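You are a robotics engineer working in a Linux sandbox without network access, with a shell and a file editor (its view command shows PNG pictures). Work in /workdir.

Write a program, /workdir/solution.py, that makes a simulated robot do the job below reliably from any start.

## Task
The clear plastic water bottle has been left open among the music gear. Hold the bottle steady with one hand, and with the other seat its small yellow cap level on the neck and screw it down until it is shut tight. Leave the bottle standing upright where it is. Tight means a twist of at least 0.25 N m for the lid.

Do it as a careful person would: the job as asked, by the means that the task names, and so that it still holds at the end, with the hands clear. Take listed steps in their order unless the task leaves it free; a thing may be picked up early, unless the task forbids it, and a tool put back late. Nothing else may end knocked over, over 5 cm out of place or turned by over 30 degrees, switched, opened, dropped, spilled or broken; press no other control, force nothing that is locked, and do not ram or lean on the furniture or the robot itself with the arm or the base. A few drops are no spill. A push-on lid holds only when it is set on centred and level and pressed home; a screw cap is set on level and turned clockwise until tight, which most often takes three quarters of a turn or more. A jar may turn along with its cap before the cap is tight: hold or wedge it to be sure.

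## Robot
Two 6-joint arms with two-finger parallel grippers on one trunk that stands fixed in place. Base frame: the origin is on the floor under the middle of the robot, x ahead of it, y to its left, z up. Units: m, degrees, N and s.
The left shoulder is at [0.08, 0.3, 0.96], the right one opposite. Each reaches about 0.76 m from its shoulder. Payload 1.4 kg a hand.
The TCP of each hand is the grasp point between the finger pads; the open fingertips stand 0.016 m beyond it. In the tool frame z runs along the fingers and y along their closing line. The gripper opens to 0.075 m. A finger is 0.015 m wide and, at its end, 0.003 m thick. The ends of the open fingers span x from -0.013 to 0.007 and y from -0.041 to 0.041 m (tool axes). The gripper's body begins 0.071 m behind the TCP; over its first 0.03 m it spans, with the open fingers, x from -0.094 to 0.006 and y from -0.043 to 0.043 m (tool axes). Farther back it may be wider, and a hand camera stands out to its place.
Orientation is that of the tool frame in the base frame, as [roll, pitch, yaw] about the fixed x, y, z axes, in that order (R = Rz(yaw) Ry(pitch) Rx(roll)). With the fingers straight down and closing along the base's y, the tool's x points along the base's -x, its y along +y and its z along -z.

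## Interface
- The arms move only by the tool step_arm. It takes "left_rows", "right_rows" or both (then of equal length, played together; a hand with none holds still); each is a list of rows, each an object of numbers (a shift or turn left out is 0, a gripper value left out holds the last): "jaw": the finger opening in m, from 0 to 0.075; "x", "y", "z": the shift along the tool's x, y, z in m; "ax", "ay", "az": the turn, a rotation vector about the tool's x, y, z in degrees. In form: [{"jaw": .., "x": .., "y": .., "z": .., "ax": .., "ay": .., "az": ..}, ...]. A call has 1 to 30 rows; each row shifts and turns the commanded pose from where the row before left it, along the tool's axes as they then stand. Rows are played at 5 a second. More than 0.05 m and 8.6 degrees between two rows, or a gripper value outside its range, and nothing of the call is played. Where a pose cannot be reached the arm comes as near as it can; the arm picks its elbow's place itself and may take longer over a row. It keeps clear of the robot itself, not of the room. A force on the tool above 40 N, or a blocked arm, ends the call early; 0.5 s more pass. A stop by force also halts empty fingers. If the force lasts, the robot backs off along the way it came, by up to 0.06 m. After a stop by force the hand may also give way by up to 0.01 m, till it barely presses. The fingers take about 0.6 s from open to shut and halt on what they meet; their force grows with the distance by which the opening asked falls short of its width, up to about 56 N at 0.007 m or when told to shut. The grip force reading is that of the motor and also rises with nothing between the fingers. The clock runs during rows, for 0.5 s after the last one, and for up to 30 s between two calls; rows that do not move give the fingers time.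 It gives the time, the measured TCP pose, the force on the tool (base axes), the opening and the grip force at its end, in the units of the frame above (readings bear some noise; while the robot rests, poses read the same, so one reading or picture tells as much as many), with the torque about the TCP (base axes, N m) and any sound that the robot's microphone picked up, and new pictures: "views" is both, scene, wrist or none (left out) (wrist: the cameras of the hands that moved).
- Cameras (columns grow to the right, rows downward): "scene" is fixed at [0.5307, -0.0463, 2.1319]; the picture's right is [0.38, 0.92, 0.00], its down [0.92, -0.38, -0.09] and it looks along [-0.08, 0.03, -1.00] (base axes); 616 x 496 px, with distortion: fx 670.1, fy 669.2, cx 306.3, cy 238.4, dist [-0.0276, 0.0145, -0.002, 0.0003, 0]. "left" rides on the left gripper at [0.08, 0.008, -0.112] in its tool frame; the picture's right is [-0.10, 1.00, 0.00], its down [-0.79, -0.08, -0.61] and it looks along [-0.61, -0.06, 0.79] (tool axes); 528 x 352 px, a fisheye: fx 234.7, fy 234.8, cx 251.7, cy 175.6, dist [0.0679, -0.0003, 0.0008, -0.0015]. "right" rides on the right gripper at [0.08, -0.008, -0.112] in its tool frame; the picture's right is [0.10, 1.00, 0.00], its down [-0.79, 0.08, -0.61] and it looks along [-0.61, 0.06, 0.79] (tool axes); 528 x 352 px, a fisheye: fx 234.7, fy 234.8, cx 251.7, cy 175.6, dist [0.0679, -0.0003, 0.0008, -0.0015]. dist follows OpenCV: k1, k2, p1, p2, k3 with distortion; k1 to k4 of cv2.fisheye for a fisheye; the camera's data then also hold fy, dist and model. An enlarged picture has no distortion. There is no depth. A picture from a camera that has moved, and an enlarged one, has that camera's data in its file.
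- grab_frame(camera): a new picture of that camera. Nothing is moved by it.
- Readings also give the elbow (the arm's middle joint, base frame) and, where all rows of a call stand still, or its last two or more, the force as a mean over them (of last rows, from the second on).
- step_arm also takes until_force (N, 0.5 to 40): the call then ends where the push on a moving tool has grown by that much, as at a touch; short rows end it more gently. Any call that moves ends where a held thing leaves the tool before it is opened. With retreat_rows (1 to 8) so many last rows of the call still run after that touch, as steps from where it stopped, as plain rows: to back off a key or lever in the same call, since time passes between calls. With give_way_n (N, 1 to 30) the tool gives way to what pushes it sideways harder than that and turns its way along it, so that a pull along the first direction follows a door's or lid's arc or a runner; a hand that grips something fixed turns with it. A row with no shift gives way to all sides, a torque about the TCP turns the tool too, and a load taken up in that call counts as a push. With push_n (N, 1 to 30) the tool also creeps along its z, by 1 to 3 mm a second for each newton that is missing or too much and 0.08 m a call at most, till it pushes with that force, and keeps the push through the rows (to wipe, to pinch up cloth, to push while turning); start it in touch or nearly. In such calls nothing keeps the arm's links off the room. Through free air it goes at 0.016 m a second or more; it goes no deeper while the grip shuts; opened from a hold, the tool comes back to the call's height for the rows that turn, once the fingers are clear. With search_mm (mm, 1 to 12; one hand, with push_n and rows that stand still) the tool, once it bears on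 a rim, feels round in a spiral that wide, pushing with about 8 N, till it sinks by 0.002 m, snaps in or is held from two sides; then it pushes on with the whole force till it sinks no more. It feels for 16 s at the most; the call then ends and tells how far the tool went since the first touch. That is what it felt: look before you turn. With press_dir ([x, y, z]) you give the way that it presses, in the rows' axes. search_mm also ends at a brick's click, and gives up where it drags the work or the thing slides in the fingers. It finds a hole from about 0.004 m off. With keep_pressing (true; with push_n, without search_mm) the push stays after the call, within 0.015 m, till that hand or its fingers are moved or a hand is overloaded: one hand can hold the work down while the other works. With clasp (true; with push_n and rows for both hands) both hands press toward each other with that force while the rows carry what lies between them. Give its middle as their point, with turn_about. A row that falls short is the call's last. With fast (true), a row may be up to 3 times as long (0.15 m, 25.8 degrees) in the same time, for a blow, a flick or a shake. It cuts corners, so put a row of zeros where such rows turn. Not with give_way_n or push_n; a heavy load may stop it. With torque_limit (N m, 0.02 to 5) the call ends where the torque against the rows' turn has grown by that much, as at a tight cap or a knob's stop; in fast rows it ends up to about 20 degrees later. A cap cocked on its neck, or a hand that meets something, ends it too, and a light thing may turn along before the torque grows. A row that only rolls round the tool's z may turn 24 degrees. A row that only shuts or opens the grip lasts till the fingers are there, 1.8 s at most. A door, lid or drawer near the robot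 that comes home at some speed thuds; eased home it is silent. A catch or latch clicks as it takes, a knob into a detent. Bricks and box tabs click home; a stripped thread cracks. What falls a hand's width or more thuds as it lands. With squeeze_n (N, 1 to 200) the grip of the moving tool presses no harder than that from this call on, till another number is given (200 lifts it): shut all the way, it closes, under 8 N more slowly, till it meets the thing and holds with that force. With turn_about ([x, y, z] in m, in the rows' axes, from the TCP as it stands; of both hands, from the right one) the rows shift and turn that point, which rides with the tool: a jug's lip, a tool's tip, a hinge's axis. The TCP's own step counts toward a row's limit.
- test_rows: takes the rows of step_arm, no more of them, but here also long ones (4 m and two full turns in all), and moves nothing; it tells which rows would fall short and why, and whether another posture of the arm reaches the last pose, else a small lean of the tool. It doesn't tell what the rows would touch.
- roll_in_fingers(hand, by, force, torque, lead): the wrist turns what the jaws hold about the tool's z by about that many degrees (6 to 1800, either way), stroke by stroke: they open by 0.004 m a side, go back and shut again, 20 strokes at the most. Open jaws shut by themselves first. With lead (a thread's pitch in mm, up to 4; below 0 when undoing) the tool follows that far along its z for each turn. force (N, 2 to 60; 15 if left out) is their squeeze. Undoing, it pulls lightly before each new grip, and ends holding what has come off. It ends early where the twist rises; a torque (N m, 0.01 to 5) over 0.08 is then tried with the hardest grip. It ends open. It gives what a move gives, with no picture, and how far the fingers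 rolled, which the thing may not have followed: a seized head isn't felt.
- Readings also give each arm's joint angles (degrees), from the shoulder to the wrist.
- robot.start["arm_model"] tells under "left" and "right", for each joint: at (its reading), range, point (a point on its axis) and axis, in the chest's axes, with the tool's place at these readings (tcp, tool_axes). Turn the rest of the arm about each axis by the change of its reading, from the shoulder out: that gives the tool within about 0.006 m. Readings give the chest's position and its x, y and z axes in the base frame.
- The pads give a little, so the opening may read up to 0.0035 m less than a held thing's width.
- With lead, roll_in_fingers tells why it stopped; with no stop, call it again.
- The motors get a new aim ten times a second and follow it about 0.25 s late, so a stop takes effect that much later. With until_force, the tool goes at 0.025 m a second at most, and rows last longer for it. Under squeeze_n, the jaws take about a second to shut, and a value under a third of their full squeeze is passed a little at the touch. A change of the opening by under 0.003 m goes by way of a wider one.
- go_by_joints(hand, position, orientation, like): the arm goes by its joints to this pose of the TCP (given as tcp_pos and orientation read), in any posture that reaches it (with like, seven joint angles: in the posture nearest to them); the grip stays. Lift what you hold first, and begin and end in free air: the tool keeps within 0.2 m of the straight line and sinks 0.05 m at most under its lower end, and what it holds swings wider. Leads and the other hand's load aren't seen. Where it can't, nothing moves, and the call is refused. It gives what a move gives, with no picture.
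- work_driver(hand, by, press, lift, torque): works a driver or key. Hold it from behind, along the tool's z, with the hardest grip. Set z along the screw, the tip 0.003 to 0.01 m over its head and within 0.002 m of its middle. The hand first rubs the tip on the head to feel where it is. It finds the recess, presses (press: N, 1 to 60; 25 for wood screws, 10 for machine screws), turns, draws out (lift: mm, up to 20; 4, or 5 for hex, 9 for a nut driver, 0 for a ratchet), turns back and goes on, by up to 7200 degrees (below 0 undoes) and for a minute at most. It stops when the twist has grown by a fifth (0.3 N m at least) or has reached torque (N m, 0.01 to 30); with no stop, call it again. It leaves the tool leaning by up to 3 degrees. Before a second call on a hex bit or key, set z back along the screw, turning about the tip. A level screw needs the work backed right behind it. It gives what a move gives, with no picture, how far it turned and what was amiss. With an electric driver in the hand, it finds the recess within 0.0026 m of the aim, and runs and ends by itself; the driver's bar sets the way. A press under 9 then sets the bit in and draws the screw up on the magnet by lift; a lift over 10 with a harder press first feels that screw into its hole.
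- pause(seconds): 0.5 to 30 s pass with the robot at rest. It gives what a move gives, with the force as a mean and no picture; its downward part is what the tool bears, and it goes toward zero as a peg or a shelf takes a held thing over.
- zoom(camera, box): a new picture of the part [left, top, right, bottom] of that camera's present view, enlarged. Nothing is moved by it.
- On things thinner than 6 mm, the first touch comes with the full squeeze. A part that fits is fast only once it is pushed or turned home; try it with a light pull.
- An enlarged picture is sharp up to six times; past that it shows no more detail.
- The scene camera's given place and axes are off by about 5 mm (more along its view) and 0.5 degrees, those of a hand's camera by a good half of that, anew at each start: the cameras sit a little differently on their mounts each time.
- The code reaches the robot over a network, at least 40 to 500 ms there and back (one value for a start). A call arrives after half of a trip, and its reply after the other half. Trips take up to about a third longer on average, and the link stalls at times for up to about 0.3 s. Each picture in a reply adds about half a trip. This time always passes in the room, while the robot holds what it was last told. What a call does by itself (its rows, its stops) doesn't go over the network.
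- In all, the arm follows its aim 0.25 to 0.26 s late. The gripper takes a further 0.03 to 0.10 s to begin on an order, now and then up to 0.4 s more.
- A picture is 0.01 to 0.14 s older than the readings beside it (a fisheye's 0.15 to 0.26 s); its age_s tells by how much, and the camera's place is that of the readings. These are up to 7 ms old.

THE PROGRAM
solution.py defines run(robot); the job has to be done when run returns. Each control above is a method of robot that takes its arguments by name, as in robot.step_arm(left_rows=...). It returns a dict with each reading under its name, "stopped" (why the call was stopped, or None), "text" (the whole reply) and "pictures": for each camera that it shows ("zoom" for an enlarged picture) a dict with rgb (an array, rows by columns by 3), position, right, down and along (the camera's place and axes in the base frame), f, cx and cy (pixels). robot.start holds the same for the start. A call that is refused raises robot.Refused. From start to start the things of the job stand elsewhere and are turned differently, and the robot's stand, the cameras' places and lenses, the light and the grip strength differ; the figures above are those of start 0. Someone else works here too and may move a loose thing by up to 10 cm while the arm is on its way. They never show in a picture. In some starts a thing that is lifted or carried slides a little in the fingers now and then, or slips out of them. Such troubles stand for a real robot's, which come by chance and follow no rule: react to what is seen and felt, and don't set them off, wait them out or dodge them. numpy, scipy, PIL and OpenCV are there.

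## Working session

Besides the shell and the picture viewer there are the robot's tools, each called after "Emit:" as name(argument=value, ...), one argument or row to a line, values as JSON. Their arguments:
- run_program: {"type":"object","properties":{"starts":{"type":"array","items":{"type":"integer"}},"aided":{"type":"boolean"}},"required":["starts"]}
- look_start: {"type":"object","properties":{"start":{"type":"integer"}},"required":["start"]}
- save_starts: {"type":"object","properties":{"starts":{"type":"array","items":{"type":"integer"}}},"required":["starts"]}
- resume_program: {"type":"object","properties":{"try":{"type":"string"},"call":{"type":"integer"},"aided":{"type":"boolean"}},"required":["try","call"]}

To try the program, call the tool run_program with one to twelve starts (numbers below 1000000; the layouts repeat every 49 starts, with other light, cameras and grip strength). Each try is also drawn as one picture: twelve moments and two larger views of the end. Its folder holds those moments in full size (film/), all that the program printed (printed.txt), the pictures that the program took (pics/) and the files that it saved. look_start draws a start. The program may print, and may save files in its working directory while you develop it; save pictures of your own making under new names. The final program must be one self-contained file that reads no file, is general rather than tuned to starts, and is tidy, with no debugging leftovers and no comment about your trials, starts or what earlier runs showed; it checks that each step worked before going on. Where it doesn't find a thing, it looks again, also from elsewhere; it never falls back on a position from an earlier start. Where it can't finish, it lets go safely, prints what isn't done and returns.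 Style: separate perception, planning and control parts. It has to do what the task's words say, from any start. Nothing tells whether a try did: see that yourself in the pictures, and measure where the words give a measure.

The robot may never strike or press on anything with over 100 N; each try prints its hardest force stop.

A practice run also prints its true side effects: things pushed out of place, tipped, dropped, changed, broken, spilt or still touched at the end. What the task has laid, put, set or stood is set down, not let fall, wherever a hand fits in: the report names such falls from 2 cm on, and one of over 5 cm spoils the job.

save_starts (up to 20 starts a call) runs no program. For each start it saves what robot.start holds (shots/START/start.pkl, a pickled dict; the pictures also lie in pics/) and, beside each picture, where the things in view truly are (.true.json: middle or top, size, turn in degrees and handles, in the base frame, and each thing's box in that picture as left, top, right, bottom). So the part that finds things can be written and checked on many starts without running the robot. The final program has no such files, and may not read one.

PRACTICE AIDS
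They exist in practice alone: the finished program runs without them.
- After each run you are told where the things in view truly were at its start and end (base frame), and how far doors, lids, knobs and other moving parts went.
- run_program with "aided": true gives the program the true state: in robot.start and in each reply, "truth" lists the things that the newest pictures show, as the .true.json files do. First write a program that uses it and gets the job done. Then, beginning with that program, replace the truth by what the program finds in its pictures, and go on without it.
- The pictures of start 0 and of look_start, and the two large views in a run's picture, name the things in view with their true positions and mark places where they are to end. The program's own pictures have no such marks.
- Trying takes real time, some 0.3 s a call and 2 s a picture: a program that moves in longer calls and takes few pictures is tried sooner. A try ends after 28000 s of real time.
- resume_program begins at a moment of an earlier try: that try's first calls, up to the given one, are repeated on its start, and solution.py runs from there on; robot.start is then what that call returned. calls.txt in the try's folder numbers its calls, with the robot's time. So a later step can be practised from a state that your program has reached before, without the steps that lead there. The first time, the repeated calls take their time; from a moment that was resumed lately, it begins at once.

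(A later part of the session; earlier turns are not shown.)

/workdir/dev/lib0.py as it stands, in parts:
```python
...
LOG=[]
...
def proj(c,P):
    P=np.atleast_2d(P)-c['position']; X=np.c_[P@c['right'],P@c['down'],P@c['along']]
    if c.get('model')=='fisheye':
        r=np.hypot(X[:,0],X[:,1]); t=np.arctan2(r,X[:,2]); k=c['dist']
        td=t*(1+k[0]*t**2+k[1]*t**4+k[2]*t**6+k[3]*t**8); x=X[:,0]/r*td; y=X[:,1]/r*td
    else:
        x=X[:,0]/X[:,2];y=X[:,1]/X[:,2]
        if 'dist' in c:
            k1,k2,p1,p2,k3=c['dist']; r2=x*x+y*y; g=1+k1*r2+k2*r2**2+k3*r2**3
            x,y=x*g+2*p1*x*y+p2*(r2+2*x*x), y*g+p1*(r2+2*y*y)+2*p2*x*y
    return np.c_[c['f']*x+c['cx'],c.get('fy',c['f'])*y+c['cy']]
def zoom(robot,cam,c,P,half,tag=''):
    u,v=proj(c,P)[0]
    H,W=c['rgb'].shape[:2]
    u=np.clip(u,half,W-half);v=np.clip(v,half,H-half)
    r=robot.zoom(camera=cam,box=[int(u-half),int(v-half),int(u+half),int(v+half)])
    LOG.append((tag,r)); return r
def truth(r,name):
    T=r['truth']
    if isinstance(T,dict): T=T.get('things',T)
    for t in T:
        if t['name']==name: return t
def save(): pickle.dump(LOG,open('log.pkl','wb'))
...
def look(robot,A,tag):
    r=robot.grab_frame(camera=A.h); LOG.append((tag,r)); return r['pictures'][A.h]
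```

Emit:
run_program(
  starts=[1,12,14,45],
  aided=true,
)

```text
start 1: the program ran to its end; ended at 38 s after 46 calls; force stops 0; side effects: water/cap is still touched; picture: runs/009_start1/film.png
truly, at the start (base frame, m): water bottle middle [0.486, 0.093, 0.856], turned 111.0 degrees; tape play key middle [0.501, 0.354, 0.793], slid to -0.0 (shut 0.0, open 0.002); tape rewind key middle [0.524, 0.332, 0.793], slid to -0.0 (shut 0.0, open 0.002); tape stop key middle [0.547, 0.309, 0.793], slid to -0.0 (shut 0.0, open 0.002); tape recorder lid middle [0.57, 0.401, 0.807], turned to -0.0 degrees (shut 0.0, open 100.0); cassette middle [0.389, 0.474, 0.756], turned -37.0 degrees; tape recorder middle [0.587, 0.417, 0.778], turned -45.0 degrees; cassette middle [0.456, 0.541, 0.756], turned -46.0 degrees; velvet record brush middle [0.665, 0.198, 0.763], turned -35.0 degrees; sponge middle [0.265, 0.576, 0.766]; marker pen middle [0.696, 0.336, 0.759], turned 40.0 degrees; cassette middle [0.523, 0.608, 0.756], turned -55.0 degrees; rechargeable battery middle [0.304, 0.645, 0.757], turned -5.0 degrees; top desk drawers desk drawer middle [0.46, 0.22, 0.504], slid to 0.0 (shut 0.0, open 0.385); lid middle [0.651, -0.014, 0.756], turned -45.0 degrees; rechargeable battery middle [0.324, 0.691, 0.757], turned -35.0 degrees
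truly, at the end (base frame, m): water bottle middle [0.486, 0.093, 0.856], turned 111.0 degrees; lid middle [0.49, 0.093, 0.988], turned -18.0 degrees; tape stop key middle [0.547, 0.309, 0.793], slid to -0.0 (shut 0.0, open 0.002); tape rewind key middle [0.524, 0.332, 0.793], slid to -0.0 (shut 0.0, open 0.002); tape play key middle [0.501, 0.354, 0.793], slid to -0.0 (shut 0.0, open 0.002); tape record key middle [0.479, 0.377, 0.793], slid to -0.0 (shut 0.0, open 0.002); velvet record brush middle [0.665, 0.198, 0.763], turned -35.0 degrees; tape recorder lid middle [0.57, 0.401, 0.807], turned to -0.0 degrees (shut 0.0, open 100.0); tape recorder middle [0.587, 0.417, 0.778], turned -45.0 degrees; cassette middle [0.389, 0.474, 0.756], turned -37.0 degrees; marker pen middle [0.696, 0.336, 0.759], turned 40.0 degrees; cassette middle [0.456, 0.541, 0.756], turned -46.0 degrees; speed switch middle [0.853, 0.012, 0.806], slid to 0.0 (shut 0.0, open 0.03)
truly, parts that move: tape play key slides from 0 (shut) to 2 (open) mm: -0 at the start, -0 to -0 on the way, -0 at the end; tape rewind key slides from 0 (shut) to 2 (open) mm: -0 at the start, -0 to -0 on the way, -0 at the end; tape stop key slides from 0 (shut) to 2 (open) mm: -0 at the start, -0 to -0 on the way, -0 at the end; tape recorder lid turns from 0 (shut) to 100 (open) degrees: -0 at the start, -0 to -0 on the way, -0 at the end; top desk drawers desk drawer slides from 0 (shut) to 385 (open) mm: 0 at the start, 0 to 0 on the way, 0 at the end; record player volume knob turns from -140 (shut) to 140 (open) degrees: -140 at the start, -140 to -140 on the way, -140 at the end; platter turns from 0 (shut) to 360 (open) degrees: -0 at the start, -0 to -0 on the way, -0 at the end; tape record key slides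 from 0 (shut) to 2 (open) mm: -0 at the start, -0 to -0 on the way, -0 at the end
touch    r p[645.1 -17.1 772.4] e[2.8 0.8 14.7] r[0.5 -0.6 -0.1] F[-8 -5 5] T[0.01 0.12 0.03] g55.0/0 el62 
settle9  r p[639.2 -19.4 773.6] e[1.7 0.6 -2.0] r[0.4 -0.4 -0.1] F[-4 -3 -1] T[0.10 -0.07 0.05] g55.0/0 el65 
shut     r p[638.6 -19.4 773.5] e[1.1 0.6 -2.1] r[0.3 -0.1 -0.0] F[0 1 0] T[0.06 0.00 0.03] g30.8/16 el64 
lift     r p[628.5 -24.7 808.1] e[0.0 -0.4 -7.5] r[0.1 0.3 0.0] F[8 3 -2] T[0.09 -0.05 0.03] g30.8/16 el69 
settle2  r p[479.1 86.2 1006.1] e[-0.2 -2.8 3.8] r[0.2 -0.2 0.2] F[-1 -2 0] T[0.01 0.01 0.10] g30.8/16 el68 
{'name': 'lid', 'centre': [0.49, 0.093, 0.988], 'size': [0.032, 0.032, 0.013], 'yaw': -18.0, 'tilt': 0, 'foot_top_z': [0.981, 0.995]}

start 12: the program ran to its end; ended at 37 s after 47 calls; force stops 0; side effects: water/cap is still touched; picture: runs/009_start12/film.png
truly, at the start (base frame, m): water bottle middle [0.476, 0.155, 0.856], turned -78.0 degrees; tape play key middle [0.466, 0.39, 0.793], slid to -0.0 (shut 0.0, open 0.002); tape rewind key middle [0.489, 0.367, 0.793], slid to -0.0 (shut 0.0, open 0.002); tape record key middle [0.443, 0.412, 0.793], slid to -0.0 (shut 0.0, open 0.002); tape stop key middle [0.511, 0.344, 0.793], slid to -0.0 (shut 0.0, open 0.002); tape recorder lid middle [0.535, 0.436, 0.807], turned to -0.0 degrees (shut 0.0, open 100.0); tape recorder middle [0.552, 0.453, 0.778], turned -45.0 degrees; cassette middle [0.354, 0.509, 0.756], turned -37.0 degrees; velvet record brush middle [0.629, 0.233, 0.763], turned -35.0 degrees; marker pen middle [0.661, 0.371, 0.759], turned 40.0 degrees; cassette middle [0.421, 0.576, 0.756], turned -46.0 degrees; sponge middle [0.23, 0.612, 0.766];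 lid middle [0.615, 0.021, 0.756], turned -45.0 degrees; cassette middle [0.488, 0.643, 0.756], turned -55.0 degrees; top desk drawers desk drawer middle [0.425, 0.255, 0.504], slid to 0.0 (shut 0.0, open 0.385); rechargeable battery middle [0.269, 0.681, 0.757], turned -5.0 degrees
truly, at the end (base frame, m): water bottle middle [0.476, 0.155, 0.856], turned -78.0 degrees; lid middle [0.479, 0.16, 0.993], turned -24.0 degrees; tape stop key middle [0.511, 0.344, 0.793], slid to -0.0 (shut 0.0, open 0.002); tape rewind key middle [0.489, 0.367, 0.793], slid to -0.0 (shut 0.0, open 0.002); tape play key middle [0.466, 0.39, 0.793], slid to -0.0 (shut 0.0, open 0.002); velvet record brush middle [0.629, 0.233, 0.763], turned -35.0 degrees; tape recorder lid middle [0.535, 0.436, 0.807], turned to -0.0 degrees (shut 0.0, open 100.0); tape recorder middle [0.552, 0.453, 0.778], turned -45.0 degrees; marker pen middle [0.661, 0.371, 0.759], turned 40.0 degrees; top desk drawers desk drawer middle [0.425, 0.255, 0.504], slid to 0.0 (shut 0.0, open 0.385); cassette middle [0.421, 0.576, 0.756], turned -46.0 degrees; speed switch middle [0.818, 0.047, 0.806], slid to 0.0 (shut 0.0, open 0.03); platter middle [0.868, 0.161, 0.807], turned to -0.0 degrees (shut 0.0, open 360.0)
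truly, parts that move: tape play key slides from 0 (shut) to 2 (open) mm: -0 at the start, -0 to -0 on the way, -0 at the end; tape rewind key slides from 0 (shut) to 2 (open) mm: -0 at the start, -0 to -0 on the way, -0 at the end; tape record key slides from 0 (shut) to 2 (open) mm: -0 at the start, -0 to -0 on the way, -0 at the end; tape stop key slides from 0 (shut) to 2 (open) mm: -0 at the start, -0 to -0 on the way, -0 at the end; tape recorder lid turns from 0 (shut) to 100 (open) degrees: -0 at the start, -0 to -0 on the way, -0 at the end; top desk drawers desk drawer slides from 0 (shut) to 385 (open) mm: 0 at the start, 0 to 0 on the way, 0 at the end; record player start key slides from 0 (shut) to 2 (open) mm: -0 at the start, -0 to -0 on the way, -0 at the end; record player volume knob turns from -140 (shut) to 140 (open) degrees: -140 at the start, -140 to -140 on the way, -140 at the end
touch    r p[608.2 17.4 766.2] e[1.3 -0.2 9.3] r[0.5 -0.0 -0.1] F[-5 -3 4] T[-0.01 0.10 0.03] g55.1/0 el69 
settle9  r p[605.1 15.2 768.8] e[-1.6 -1.5 -8.1] r[0.0 0.7 -0.2] F[-1 -1 -2] T[0.07 -0.02 -0.02] g55.1/0 el70 
shut     r p[605.4 15.1 769.2] e[-1.3 -1.6 -7.7] r[-0.0 0.6 -0.1] F[-1 -1 0] T[0.05 -0.08 -0.01] g30.4/16 el70 
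lift     r p[599.7 11.3 809.3] e[1.6 -0.4 -7.6] r[0.1 0.3 -0.1] F[7 5 -3] T[0.06 -0.04 -0.03] g30.4/16 el73 
settle2  r p[471.1 146.8 1006.1] e[0.0 -2.8 6.3] r[0.2 -0.3 0.5] F[1 2 1] T[-0.09 0.07 0.00] g30.2/17 el49 
{'name': 'lid', 'centre': [0.479, 0.16, 0.993], 'size': [0.032, 0.032, 0.013], 'yaw': -24.0, 'tilt': 5, 'foot_top_z': [0.986, 1.001]}

start 14: the program ran to its end; ended at 37 s after 47 calls; force stops 0; side effects: water/cap is still touched; picture: runs/009_start14/film.png
truly, at the start (base frame, m): water bottle middle [0.454, 0.12, 0.856], turned 150.0 degrees; tape play key middle [0.466, 0.39, 0.793], slid to -0.0 (shut 0.0, open 0.002); tape rewind key middle [0.489, 0.367, 0.793], slid to -0.0 (shut 0.0, open 0.002); tape record key middle [0.443, 0.412, 0.793], slid to -0.0 (shut 0.0, open 0.002); tape stop key middle [0.511, 0.344, 0.793], slid to -0.0 (shut 0.0, open 0.002); tape recorder lid middle [0.535, 0.436, 0.807], turned to -0.0 degrees (shut 0.0, open 100.0); tape recorder middle [0.552, 0.453, 0.778], turned -45.0 degrees; cassette middle [0.354, 0.509, 0.756], turned -37.0 degrees; velvet record brush middle [0.629, 0.233, 0.763], turned -35.0 degrees; marker pen middle [0.661, 0.371, 0.759], turned 40.0 degrees; cassette middle [0.421, 0.576, 0.756], turned -46.0 degrees; sponge middle [0.23, 0.612, 0.766]; cassette middle [0.488, 0.643, 0.756], turned -55.0 degrees; lid middle [0.615, 0.021, 0.756], turned -45.0 degrees; top desk drawers desk drawer middle [0.425, 0.255, 0.504], slid to 0.0 (shut 0.0, open 0.385); rechargeable battery middle [0.269, 0.681, 0.757], turned -5.0 degrees
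truly, at the end (base frame, m): water bottle middle [0.454, 0.12, 0.856], turned 150.0 degrees; lid middle [0.46, 0.119, 0.987], turned -18.0 degrees; tape stop key middle [0.511, 0.344, 0.793], slid to -0.0 (shut 0.0, open 0.002); tape rewind key middle [0.489, 0.367, 0.793], slid to -0.0 (shut 0.0, open 0.002); tape play key middle [0.466, 0.39, 0.793], slid to -0.0 (shut 0.0, open 0.002); velvet record brush middle [0.629, 0.233, 0.763], turned -35.0 degrees; tape recorder lid middle [0.535, 0.436, 0.807], turned to -0.0 degrees (shut 0.0, open 100.0); tape recorder middle [0.552, 0.453, 0.778], turned -45.0 degrees; marker pen middle [0.661, 0.371, 0.759], turned 40.0 degrees; cassette middle [0.421, 0.576, 0.756], turned -46.0 degrees; speed switch middle [0.818, 0.047, 0.806], slid to 0.0 (shut 0.0, open 0.03)
truly, parts that move: tape play key slides from 0 (shut) to 2 (open) mm: -0 at the start, -0 to -0 on the way, -0 at the end; tape rewind key slides from 0 (shut) to 2 (open) mm: -0 at the start, -0 to -0 on the way, -0 at the end; tape record key slides from 0 (shut) to 2 (open) mm: -0 at the start, -0 to -0 on the way, -0 at the end; tape stop key slides from 0 (shut) to 2 (open) mm: -0 at the start, -0 to -0 on the way, -0 at the end; tape recorder lid turns from 0 (shut) to 100 (open) degrees: -0 at the start, -0 to -0 on the way, -0 at the end; top desk drawers desk drawer slides from 0 (shut) to 385 (open) mm: 0 at the start, 0 to 0 on the way, 0 at the end; speed switch slides from 0 (shut) to 30 (open) mm: 0 at the start, 0 to 0 on the way, 0 at the end; record player start key slides from 0 (shut) to 2 (open) mm: -0 at the start, -0 to -0 on the way, -0 at the end
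touch    r p[609.0 18.6 773.7] e[4.1 1.0 18.2] r[0.6 -0.7 -0.3] F[-7 -4 6] T[-0.11 0.13 -0.08] g55.0/0 el70 
settle9  r p[604.4 14.7 775.0] e[4.2 2.2 1.7] r[0.8 -1.2 -0.2] F[-1 -0 -1] T[0.01 -0.07 -0.05] g55.0/0 el73 
shut     r p[604.4 12.6 774.6] e[4.2 0.1 1.3] r[0.2 -0.8 -0.4] F[2 2 1] T[0.05 -0.03 -0.03] g30.2/16 el73 
lift     r p[592.1 6.9 806.5] e[0.6 -0.6 -6.8] r[-0.2 0.1 -0.1] F[6 3 -2] T[-0.05 -0.03 -0.02] g30.2/16 el76 
settle1  r p[449.4 112.3 1006.7] e[1.3 -1.5 3.8] r[0.1 -0.2 0.3] F[-3 -4 -1] T[0.00 0.00 0.08] g30.2/16 el69 
{'name': 'lid', 'centre': [0.46, 0.119, 0.987], 'size': [0.032, 0.032, 0.013], 'yaw': -18.0, 'tilt': 1, 'foot_top_z': [0.98, 0.994]}

start 45: the program ran to its end; ended at 45 s after 46 calls; force stops 0; side effects: water/cap is still touched; picture: runs/009_start45/film.png
truly, at the start (base frame, m): water bottle middle [0.506, 0.126, 0.856], turned -32.0 degrees; tape play key middle [0.466, 0.39, 0.793], slid to -0.0 (shut 0.0, open 0.002); tape rewind key middle [0.489, 0.367, 0.793], slid to -0.0 (shut 0.0, open 0.002); tape record key middle [0.443, 0.412, 0.793], slid to -0.0 (shut 0.0, open 0.002); tape stop key middle [0.511, 0.344, 0.793], slid to -0.0 (shut 0.0, open 0.002); tape recorder lid middle [0.535, 0.436, 0.807], turned to -0.0 degrees (shut 0.0, open 100.0); tape recorder middle [0.552, 0.453, 0.778], turned -45.0 degrees; cassette middle [0.354, 0.509, 0.756], turned -37.0 degrees; velvet record brush middle [0.629, 0.233, 0.763], turned -35.0 degrees; marker pen middle [0.661, 0.371, 0.759], turned 40.0 degrees; cassette middle [0.421, 0.576, 0.756], turned -46.0 degrees; sponge middle [0.23, 0.612, 0.766]; lid middle [0.615, 0.021, 0.756], turned -45.0 degrees; cassette middle [0.488,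 0.643, 0.756], turned -55.0 degrees; top desk drawers desk drawer middle [0.425, 0.255, 0.504], slid to 0.0 (shut 0.0, open 0.385); rechargeable battery middle [0.269, 0.681, 0.757], turned -5.0 degrees
truly, at the end (base frame, m): water bottle middle [0.506, 0.126, 0.856], turned -32.0 degrees; lid middle [0.513, 0.124, 0.983], turned -22.0 degrees; tape stop key middle [0.511, 0.344, 0.793], slid to -0.0 (shut 0.0, open 0.002); tape rewind key middle [0.489, 0.367, 0.793], slid to -0.0 (shut 0.0, open 0.002); velvet record brush middle [0.629, 0.233, 0.763], turned -35.0 degrees; tape recorder lid middle [0.535, 0.436, 0.807], turned to -0.0 degrees (shut 0.0, open 100.0); tape recorder middle [0.552, 0.453, 0.778], turned -45.0 degrees; marker pen middle [0.661, 0.371, 0.759], turned 40.0 degrees; cassette middle [0.354, 0.509, 0.756], turned -37.0 degrees; speed switch middle [0.818, 0.047, 0.806], slid to 0.0 (shut 0.0, open 0.03); top desk drawers desk drawer middle [0.425, 0.255, 0.504], slid to 0.0 (shut 0.0, open 0.385); platter middle [0.868, 0.161, 0.807], turned to -0.0 degrees (shut 0.0, open 360.0); record player middle [0.891, 0.127, 0.804], turned -45.0 degrees; record player start key middle [0.887, -0.011, 0.802], slid to -0.0 (shut 0.0, open 0.002)
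truly, parts that move: tape play key slides from 0 (shut) to 2 (open) mm: -0 at the start, -0 to -0 on the way, -0 at the end; tape rewind key slides from 0 (shut) to 2 (open) mm: -0 at the start, -0 to -0 on the way, -0 at the end; tape record key slides from 0 (shut) to 2 (open) mm: -0 at the start, -0 to -0 on the way, -0 at the end; tape stop key slides from 0 (shut) to 2 (open) mm: -0 at the start, -0 to -0 on the way, -0 at the end; tape recorder lid turns from 0 (shut) to 100 (open) degrees: -0 at the start, -0 to -0 on the way, -0 at the end; top desk drawers desk drawer slides from 0 (shut) to 385 (open) mm: 0 at the start, 0 to 0 on the way, 0 at the end; record player start key slides from 0 (shut) to 2 (open) mm: -0 at the start, -0 to -0 on the way, -0 at the end; record player volume knob turns from -140 (shut) to 140 (open) degrees: -140 at the start, -140 to -140 on the way, -140 at the end
touch    r p[609.2 19.1 775.0] e[2.0 1.5 17.6] r[0.6 -0.4 0.0] F[-9 -6 6] T[0.05 0.13 0.07] g55.0/0 el69 
settle9  r p[604.5 14.6 776.5] e[4.0 2.9 2.8] r[1.1 -1.3 -0.1] F[-0 0 -1] T[0.08 -0.09 -0.02] g55.0/0 el74 
shut     r p[603.2 14.1 776.7] e[2.7 2.4 3.0] r[0.9 -0.5 0.3] F[9 7 -1] T[-0.01 0.09 -0.06] g30.5/16 el73 
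lift     r p[591.5 7.8 808.9] e[-0.3 1.1 -4.8] r[0.4 0.3 0.3] F[5 3 -2] T[0.06 -0.03 -0.02] g30.5/17 el77 
settle2  r p[500.5 118.6 1004.9] e[1.3 -2.5 5.4] r[0.3 -0.1 0.2] F[2 2 2] T[-0.01 0.01 0.08] g30.5/17 el49 
{'name': 'lid', 'centre': [0.513, 0.124, 0.984], 'size': [0.032, 0.032, 0.013], 'yaw': -22.0, 'tilt': 1, 'foot_top_z': [0.977, 0.99]}
```

```bash
cd /workdir; cat > dev/show.py <<'E'
import sys,pickle,numpy as np,cv2
# usage: show.py out ncols scale run:tag ...
out=sys.argv[1]; n=int(sys.argv[2]); sc=float(sys.argv[3]); ims=[]; cache={}
for a in sys.argv[4:]:
    run,tags=a.split(':')
    if run not in cache: cache[run]=pickle.load(open(f'runs/{run}/log.pkl','rb'))
    for tag in tags.split(','):
      for t,r in cache[run]:
        if t==tag and r.get('pictures'):
            for k,p in r['pictures'].items():
                im=cv2.resize(p['rgb'][...,::-1],None,fx=sc,fy=sc,interpolation=cv2.INTER_AREA)
                if k!='scene' and not tag.startswith('scene'): im=im[::-1,::-1]
                im=np.ascontiguousarray(im); cv2.putText(im,run[4:]+' '+tag,(5,18),0,0.5,(0,255,0),1); ims.append(im)
H=max(i.shape[0] for i in ims);W=max(i.shape[1] for i in ims)
ims=[cv2.copyMakeBorder(i,0,H-i.shape[0],0,W-i.shape[1],0) for i in ims]
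while len(ims)%n: ims.append(np.zeros_like(ims[0]))
cv2.imwrite(out,np.vstack([np.hstack(ims[i:i+n]) for i in range(0,len(ims),n)]))
E
python3 dev/show.py dev/t.png 3 1 009_start1:cap_above_z,cap_at_z,cap_shut_z,hold_pre_z,hold_pre_neck,neck_far_z,neck_over,neck_over_z,hold_over
```

```text
(no output)
```

View /workdir/dev/t.png

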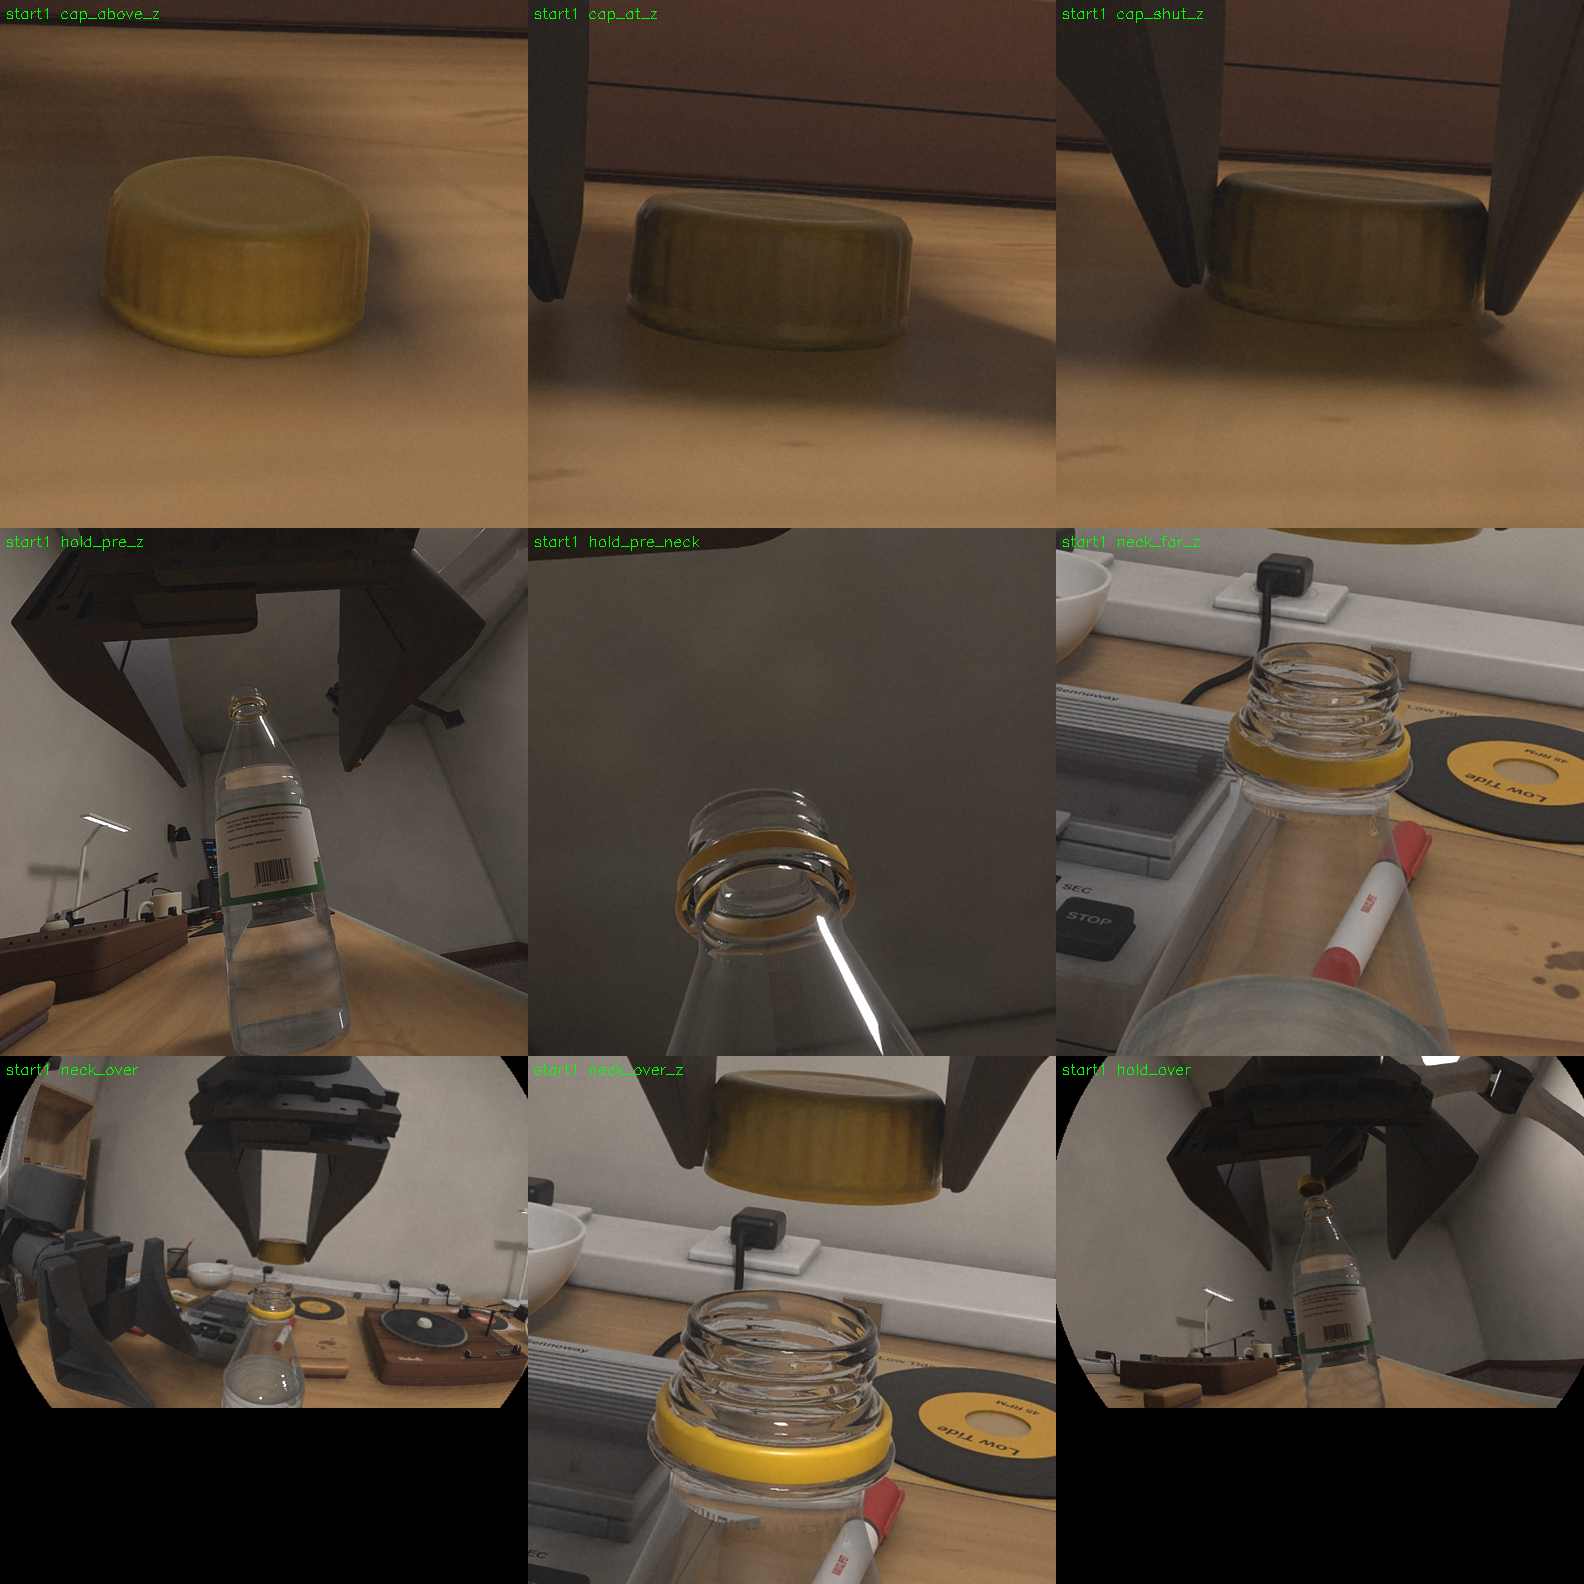

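```bash
cd /workdir; cat > dev/feat.py <<'E'
import pickle,numpy as np,cv2
rows=[]
for run in ['009_start12','009_start14','009_start45']:
    L=dict(pickle.load(open(f'runs/{run}/log.pkl','rb')))
    row=[]
    for tag in ['cap_above_z','cap_shut_z','neck_over_z']:
        im=L[tag]['pictures']['zoom']['rgb'][::-1,::-1]
        f=cv2.GaussianBlur(im.astype(np.float32),(0,0),1.5)+4
        y=np.log(f[...,1]/f[...,2])-0.5*np.log(f[...,0]/f[...,1])
        y=np.clip(y*200,0,255).astype(np.uint8)
        row+=[im[...,::-1],cv2.cvtColor(y,8)]
    rows.append(np.hstack([cv2.resize(np.ascontiguousarray(r),(310,310),interpolation=cv2.INTER_AREA) for r in row]))
cv2.imwrite('dev/t.png',np.vstack(rows))
E
python3 dev/feat.py
```

```text
(no output)
```

View /workdir/dev/t.png

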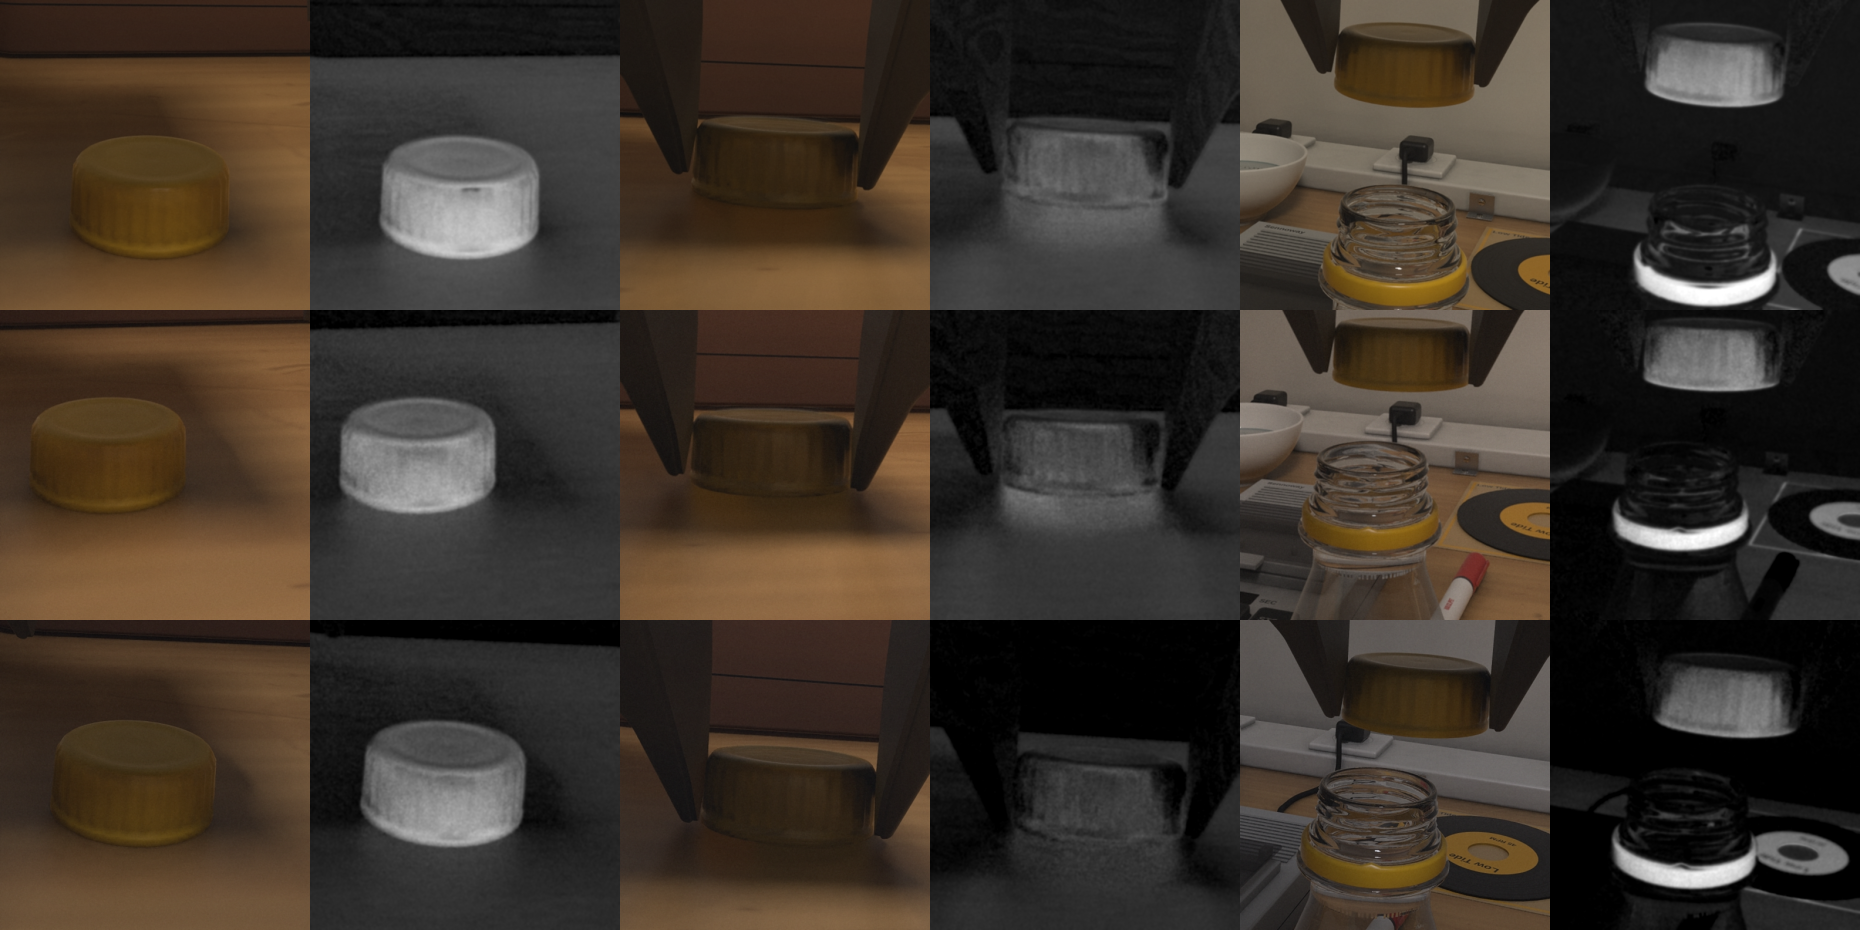

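```bash
cd /workdir; cat > dev/e6.py <<'E'
def run(robot):
    st=robot.start; LOG.append(('start',st)); sc=st['pictures']['scene']
    B=np.array(truth(st,'water bottle')['centre']); C=np.array(truth(st,'lid')['centre']); B[2]=0.75
    zoom(robot,'scene',sc,B+[0,0,.107],100,'scene_bottle'); zoom(robot,'scene',sc,B+[0,0,.19],42,'scene_neck');zoom(robot,'scene',sc,B+[0,0,.1],42,'scene_label')
    save()
E
cat dev/lib0.py dev/kin.py dev/e6.py > solution.py
```

```text
(no output)
```

Emit:
run_program(
  starts=[42],
  aided=true,
)

```text
start 42: the program ran to its end; ended at 1 s after 3 calls; force stops 0; side effects: none; picture: runs/010_start42/film.png
truly, at the start (base frame, m): water bottle middle [0.431, 0.04, 0.856], turned -140.0 degrees; tape play key middle [0.466, 0.39, 0.793], slid to -0.0 (shut 0.0, open 0.002); tape rewind key middle [0.489, 0.367, 0.793], slid to -0.0 (shut 0.0, open 0.002); tape record key middle [0.443, 0.412, 0.793], slid to -0.0 (shut 0.0, open 0.002); tape stop key middle [0.511, 0.344, 0.793], slid to -0.0 (shut 0.0, open 0.002); tape recorder lid middle [0.535, 0.436, 0.807], turned to -0.0 degrees (shut 0.0, open 100.0); tape recorder middle [0.552, 0.453, 0.778], turned -45.0 degrees; cassette middle [0.354, 0.509, 0.756], turned -37.0 degrees; velvet record brush middle [0.629, 0.233, 0.763], turned -35.0 degrees; marker pen middle [0.661, 0.371, 0.759], turned 40.0 degrees; cassette middle [0.421, 0.576, 0.756], turned -46.0 degrees; sponge middle [0.23, 0.612, 0.766]; cassette middle [0.488, 0.643, 0.756], turned -55.0 degrees; lid middle [0.615, 0.021, 0.756], turned -45.0 degrees; top desk drawers desk drawer middle [0.425, 0.255, 0.504], slid to 0.0 (shut 0.0, open 0.385)
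truly, at the end (base frame, m): water bottle middle [0.431, 0.04, 0.856], turned -140.0 degrees; tape play key middle [0.466, 0.39, 0.793], slid to -0.0 (shut 0.0, open 0.002); tape rewind key middle [0.489, 0.367, 0.793], slid to -0.0 (shut 0.0, open 0.002); tape record key middle [0.443, 0.412, 0.793], slid to -0.0 (shut 0.0, open 0.002); tape stop key middle [0.511, 0.344, 0.793], slid to -0.0 (shut 0.0, open 0.002); tape recorder lid middle [0.535, 0.436, 0.807], turned to -0.0 degrees (shut 0.0, open 100.0); tape recorder middle [0.552, 0.453, 0.778], turned -45.0 degrees; cassette middle [0.354, 0.509, 0.756], turned -37.0 degrees; velvet record brush middle [0.629, 0.233, 0.763], turned -35.0 degrees; marker pen middle [0.661, 0.371, 0.759], turned 40.0 degrees; cassette middle [0.421, 0.576, 0.756], turned -46.0 degrees; sponge middle [0.23, 0.612, 0.766]; cassette middle [0.488, 0.643, 0.756], turned -55.0 degrees; lid middle [0.615, 0.021, 0.756], turned -45.0 degrees; top desk drawers desk drawer middle [0.425, 0.255, 0.504], slid to 0.0 (shut 0.0, open 0.385)
truly, parts that move: tape play key slides from 0 (shut) to 2 (open) mm: -0 at the start, -0 to -0 on the way, -0 at the end; tape rewind key slides from 0 (shut) to 2 (open) mm: -0 at the start, -0 to -0 on the way, -0 at the end; tape record key slides from 0 (shut) to 2 (open) mm: -0 at the start, -0 to -0 on the way, -0 at the end; tape stop key slides from 0 (shut) to 2 (open) mm: -0 at the start, -0 to -0 on the way, -0 at the end; tape recorder lid turns from 0 (shut) to 100 (open) degrees: -0 at the start, -0 to -0 on the way, -0 at the end; top desk drawers desk drawer slides from 0 (shut) to 385 (open) mm: 0 at the start, 0 to 0 on the way, 0 at the end
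```

```bash
cd /workdir; cat > dev/rect.py <<'E'
import sys; sys.path.insert(0,'dev')
from lib0 import *
L=dict(pickle.load(open('runs/010_start42/log.pkl','rb')))
B=np.array([0.431,0.04,0.75])
out=[]
for tag,z0,z1,s in (('scene_bottle',-0.02,0.23,3.6),('scene_neck',0.165,0.225,15),('scene_label',0.05,0.14,10)):
    c=L[tag]['pictures']['zoom']; d=B-c['position']; d[2]=0; d/=np.linalg.norm(d); lat=np.array([d[1],-d[0],0])
    hw=0.045 if tag!='scene_neck' else 0.025
    zz=np.arange(z1,z0,-0.001/s)[:900]; xx=np.arange(-hw,hw,0.001/s)
    X,Z=np.meshgrid(xx,zz); P=B+X[...,None]*lat+Z[...,None]*[0,0,1]
    uv=proj(c,P.reshape(-1,3)).reshape(*X.shape,2).astype(np.float32)
    im=cv2.remap(c['rgb'][...,::-1].copy(),uv[...,0],uv[...,1],cv2.INTER_CUBIC); im=cv2.convertScaleAbs(im,alpha=1.6)
    for z in np.arange(np.ceil(z0*100)/100,z1,0.01 if s<12 else 0.005):
        r=int((z1-z)*1000*s); cv2.line(im,(0,r),(25,r),(0,255,0)); cv2.putText(im,'%.0f'%(z*1000),(28,r+4),0,.4,(0,255,0))
    for x in np.arange(-.04,.041,.01):
        r=int((x+hw)*1000*s); cv2.line(im,(r,0),(r,15),(0,255,0))
    out.append(im); print(c['position'],np.degrees(np.arctan2(c['position'][2]-0.85,np.linalg.norm((B-c['position'])[:2]))))
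cv2.imwrite('dev/t.png',np.hstack(out))
E
python3 dev/rect.py
```

```text
[0.219  0.7458 1.1406] 21.520662709131127
[0.219  0.7458 1.1406] 21.520662709131127
[0.219  0.7458 1.1406] 21.520662709131127
```

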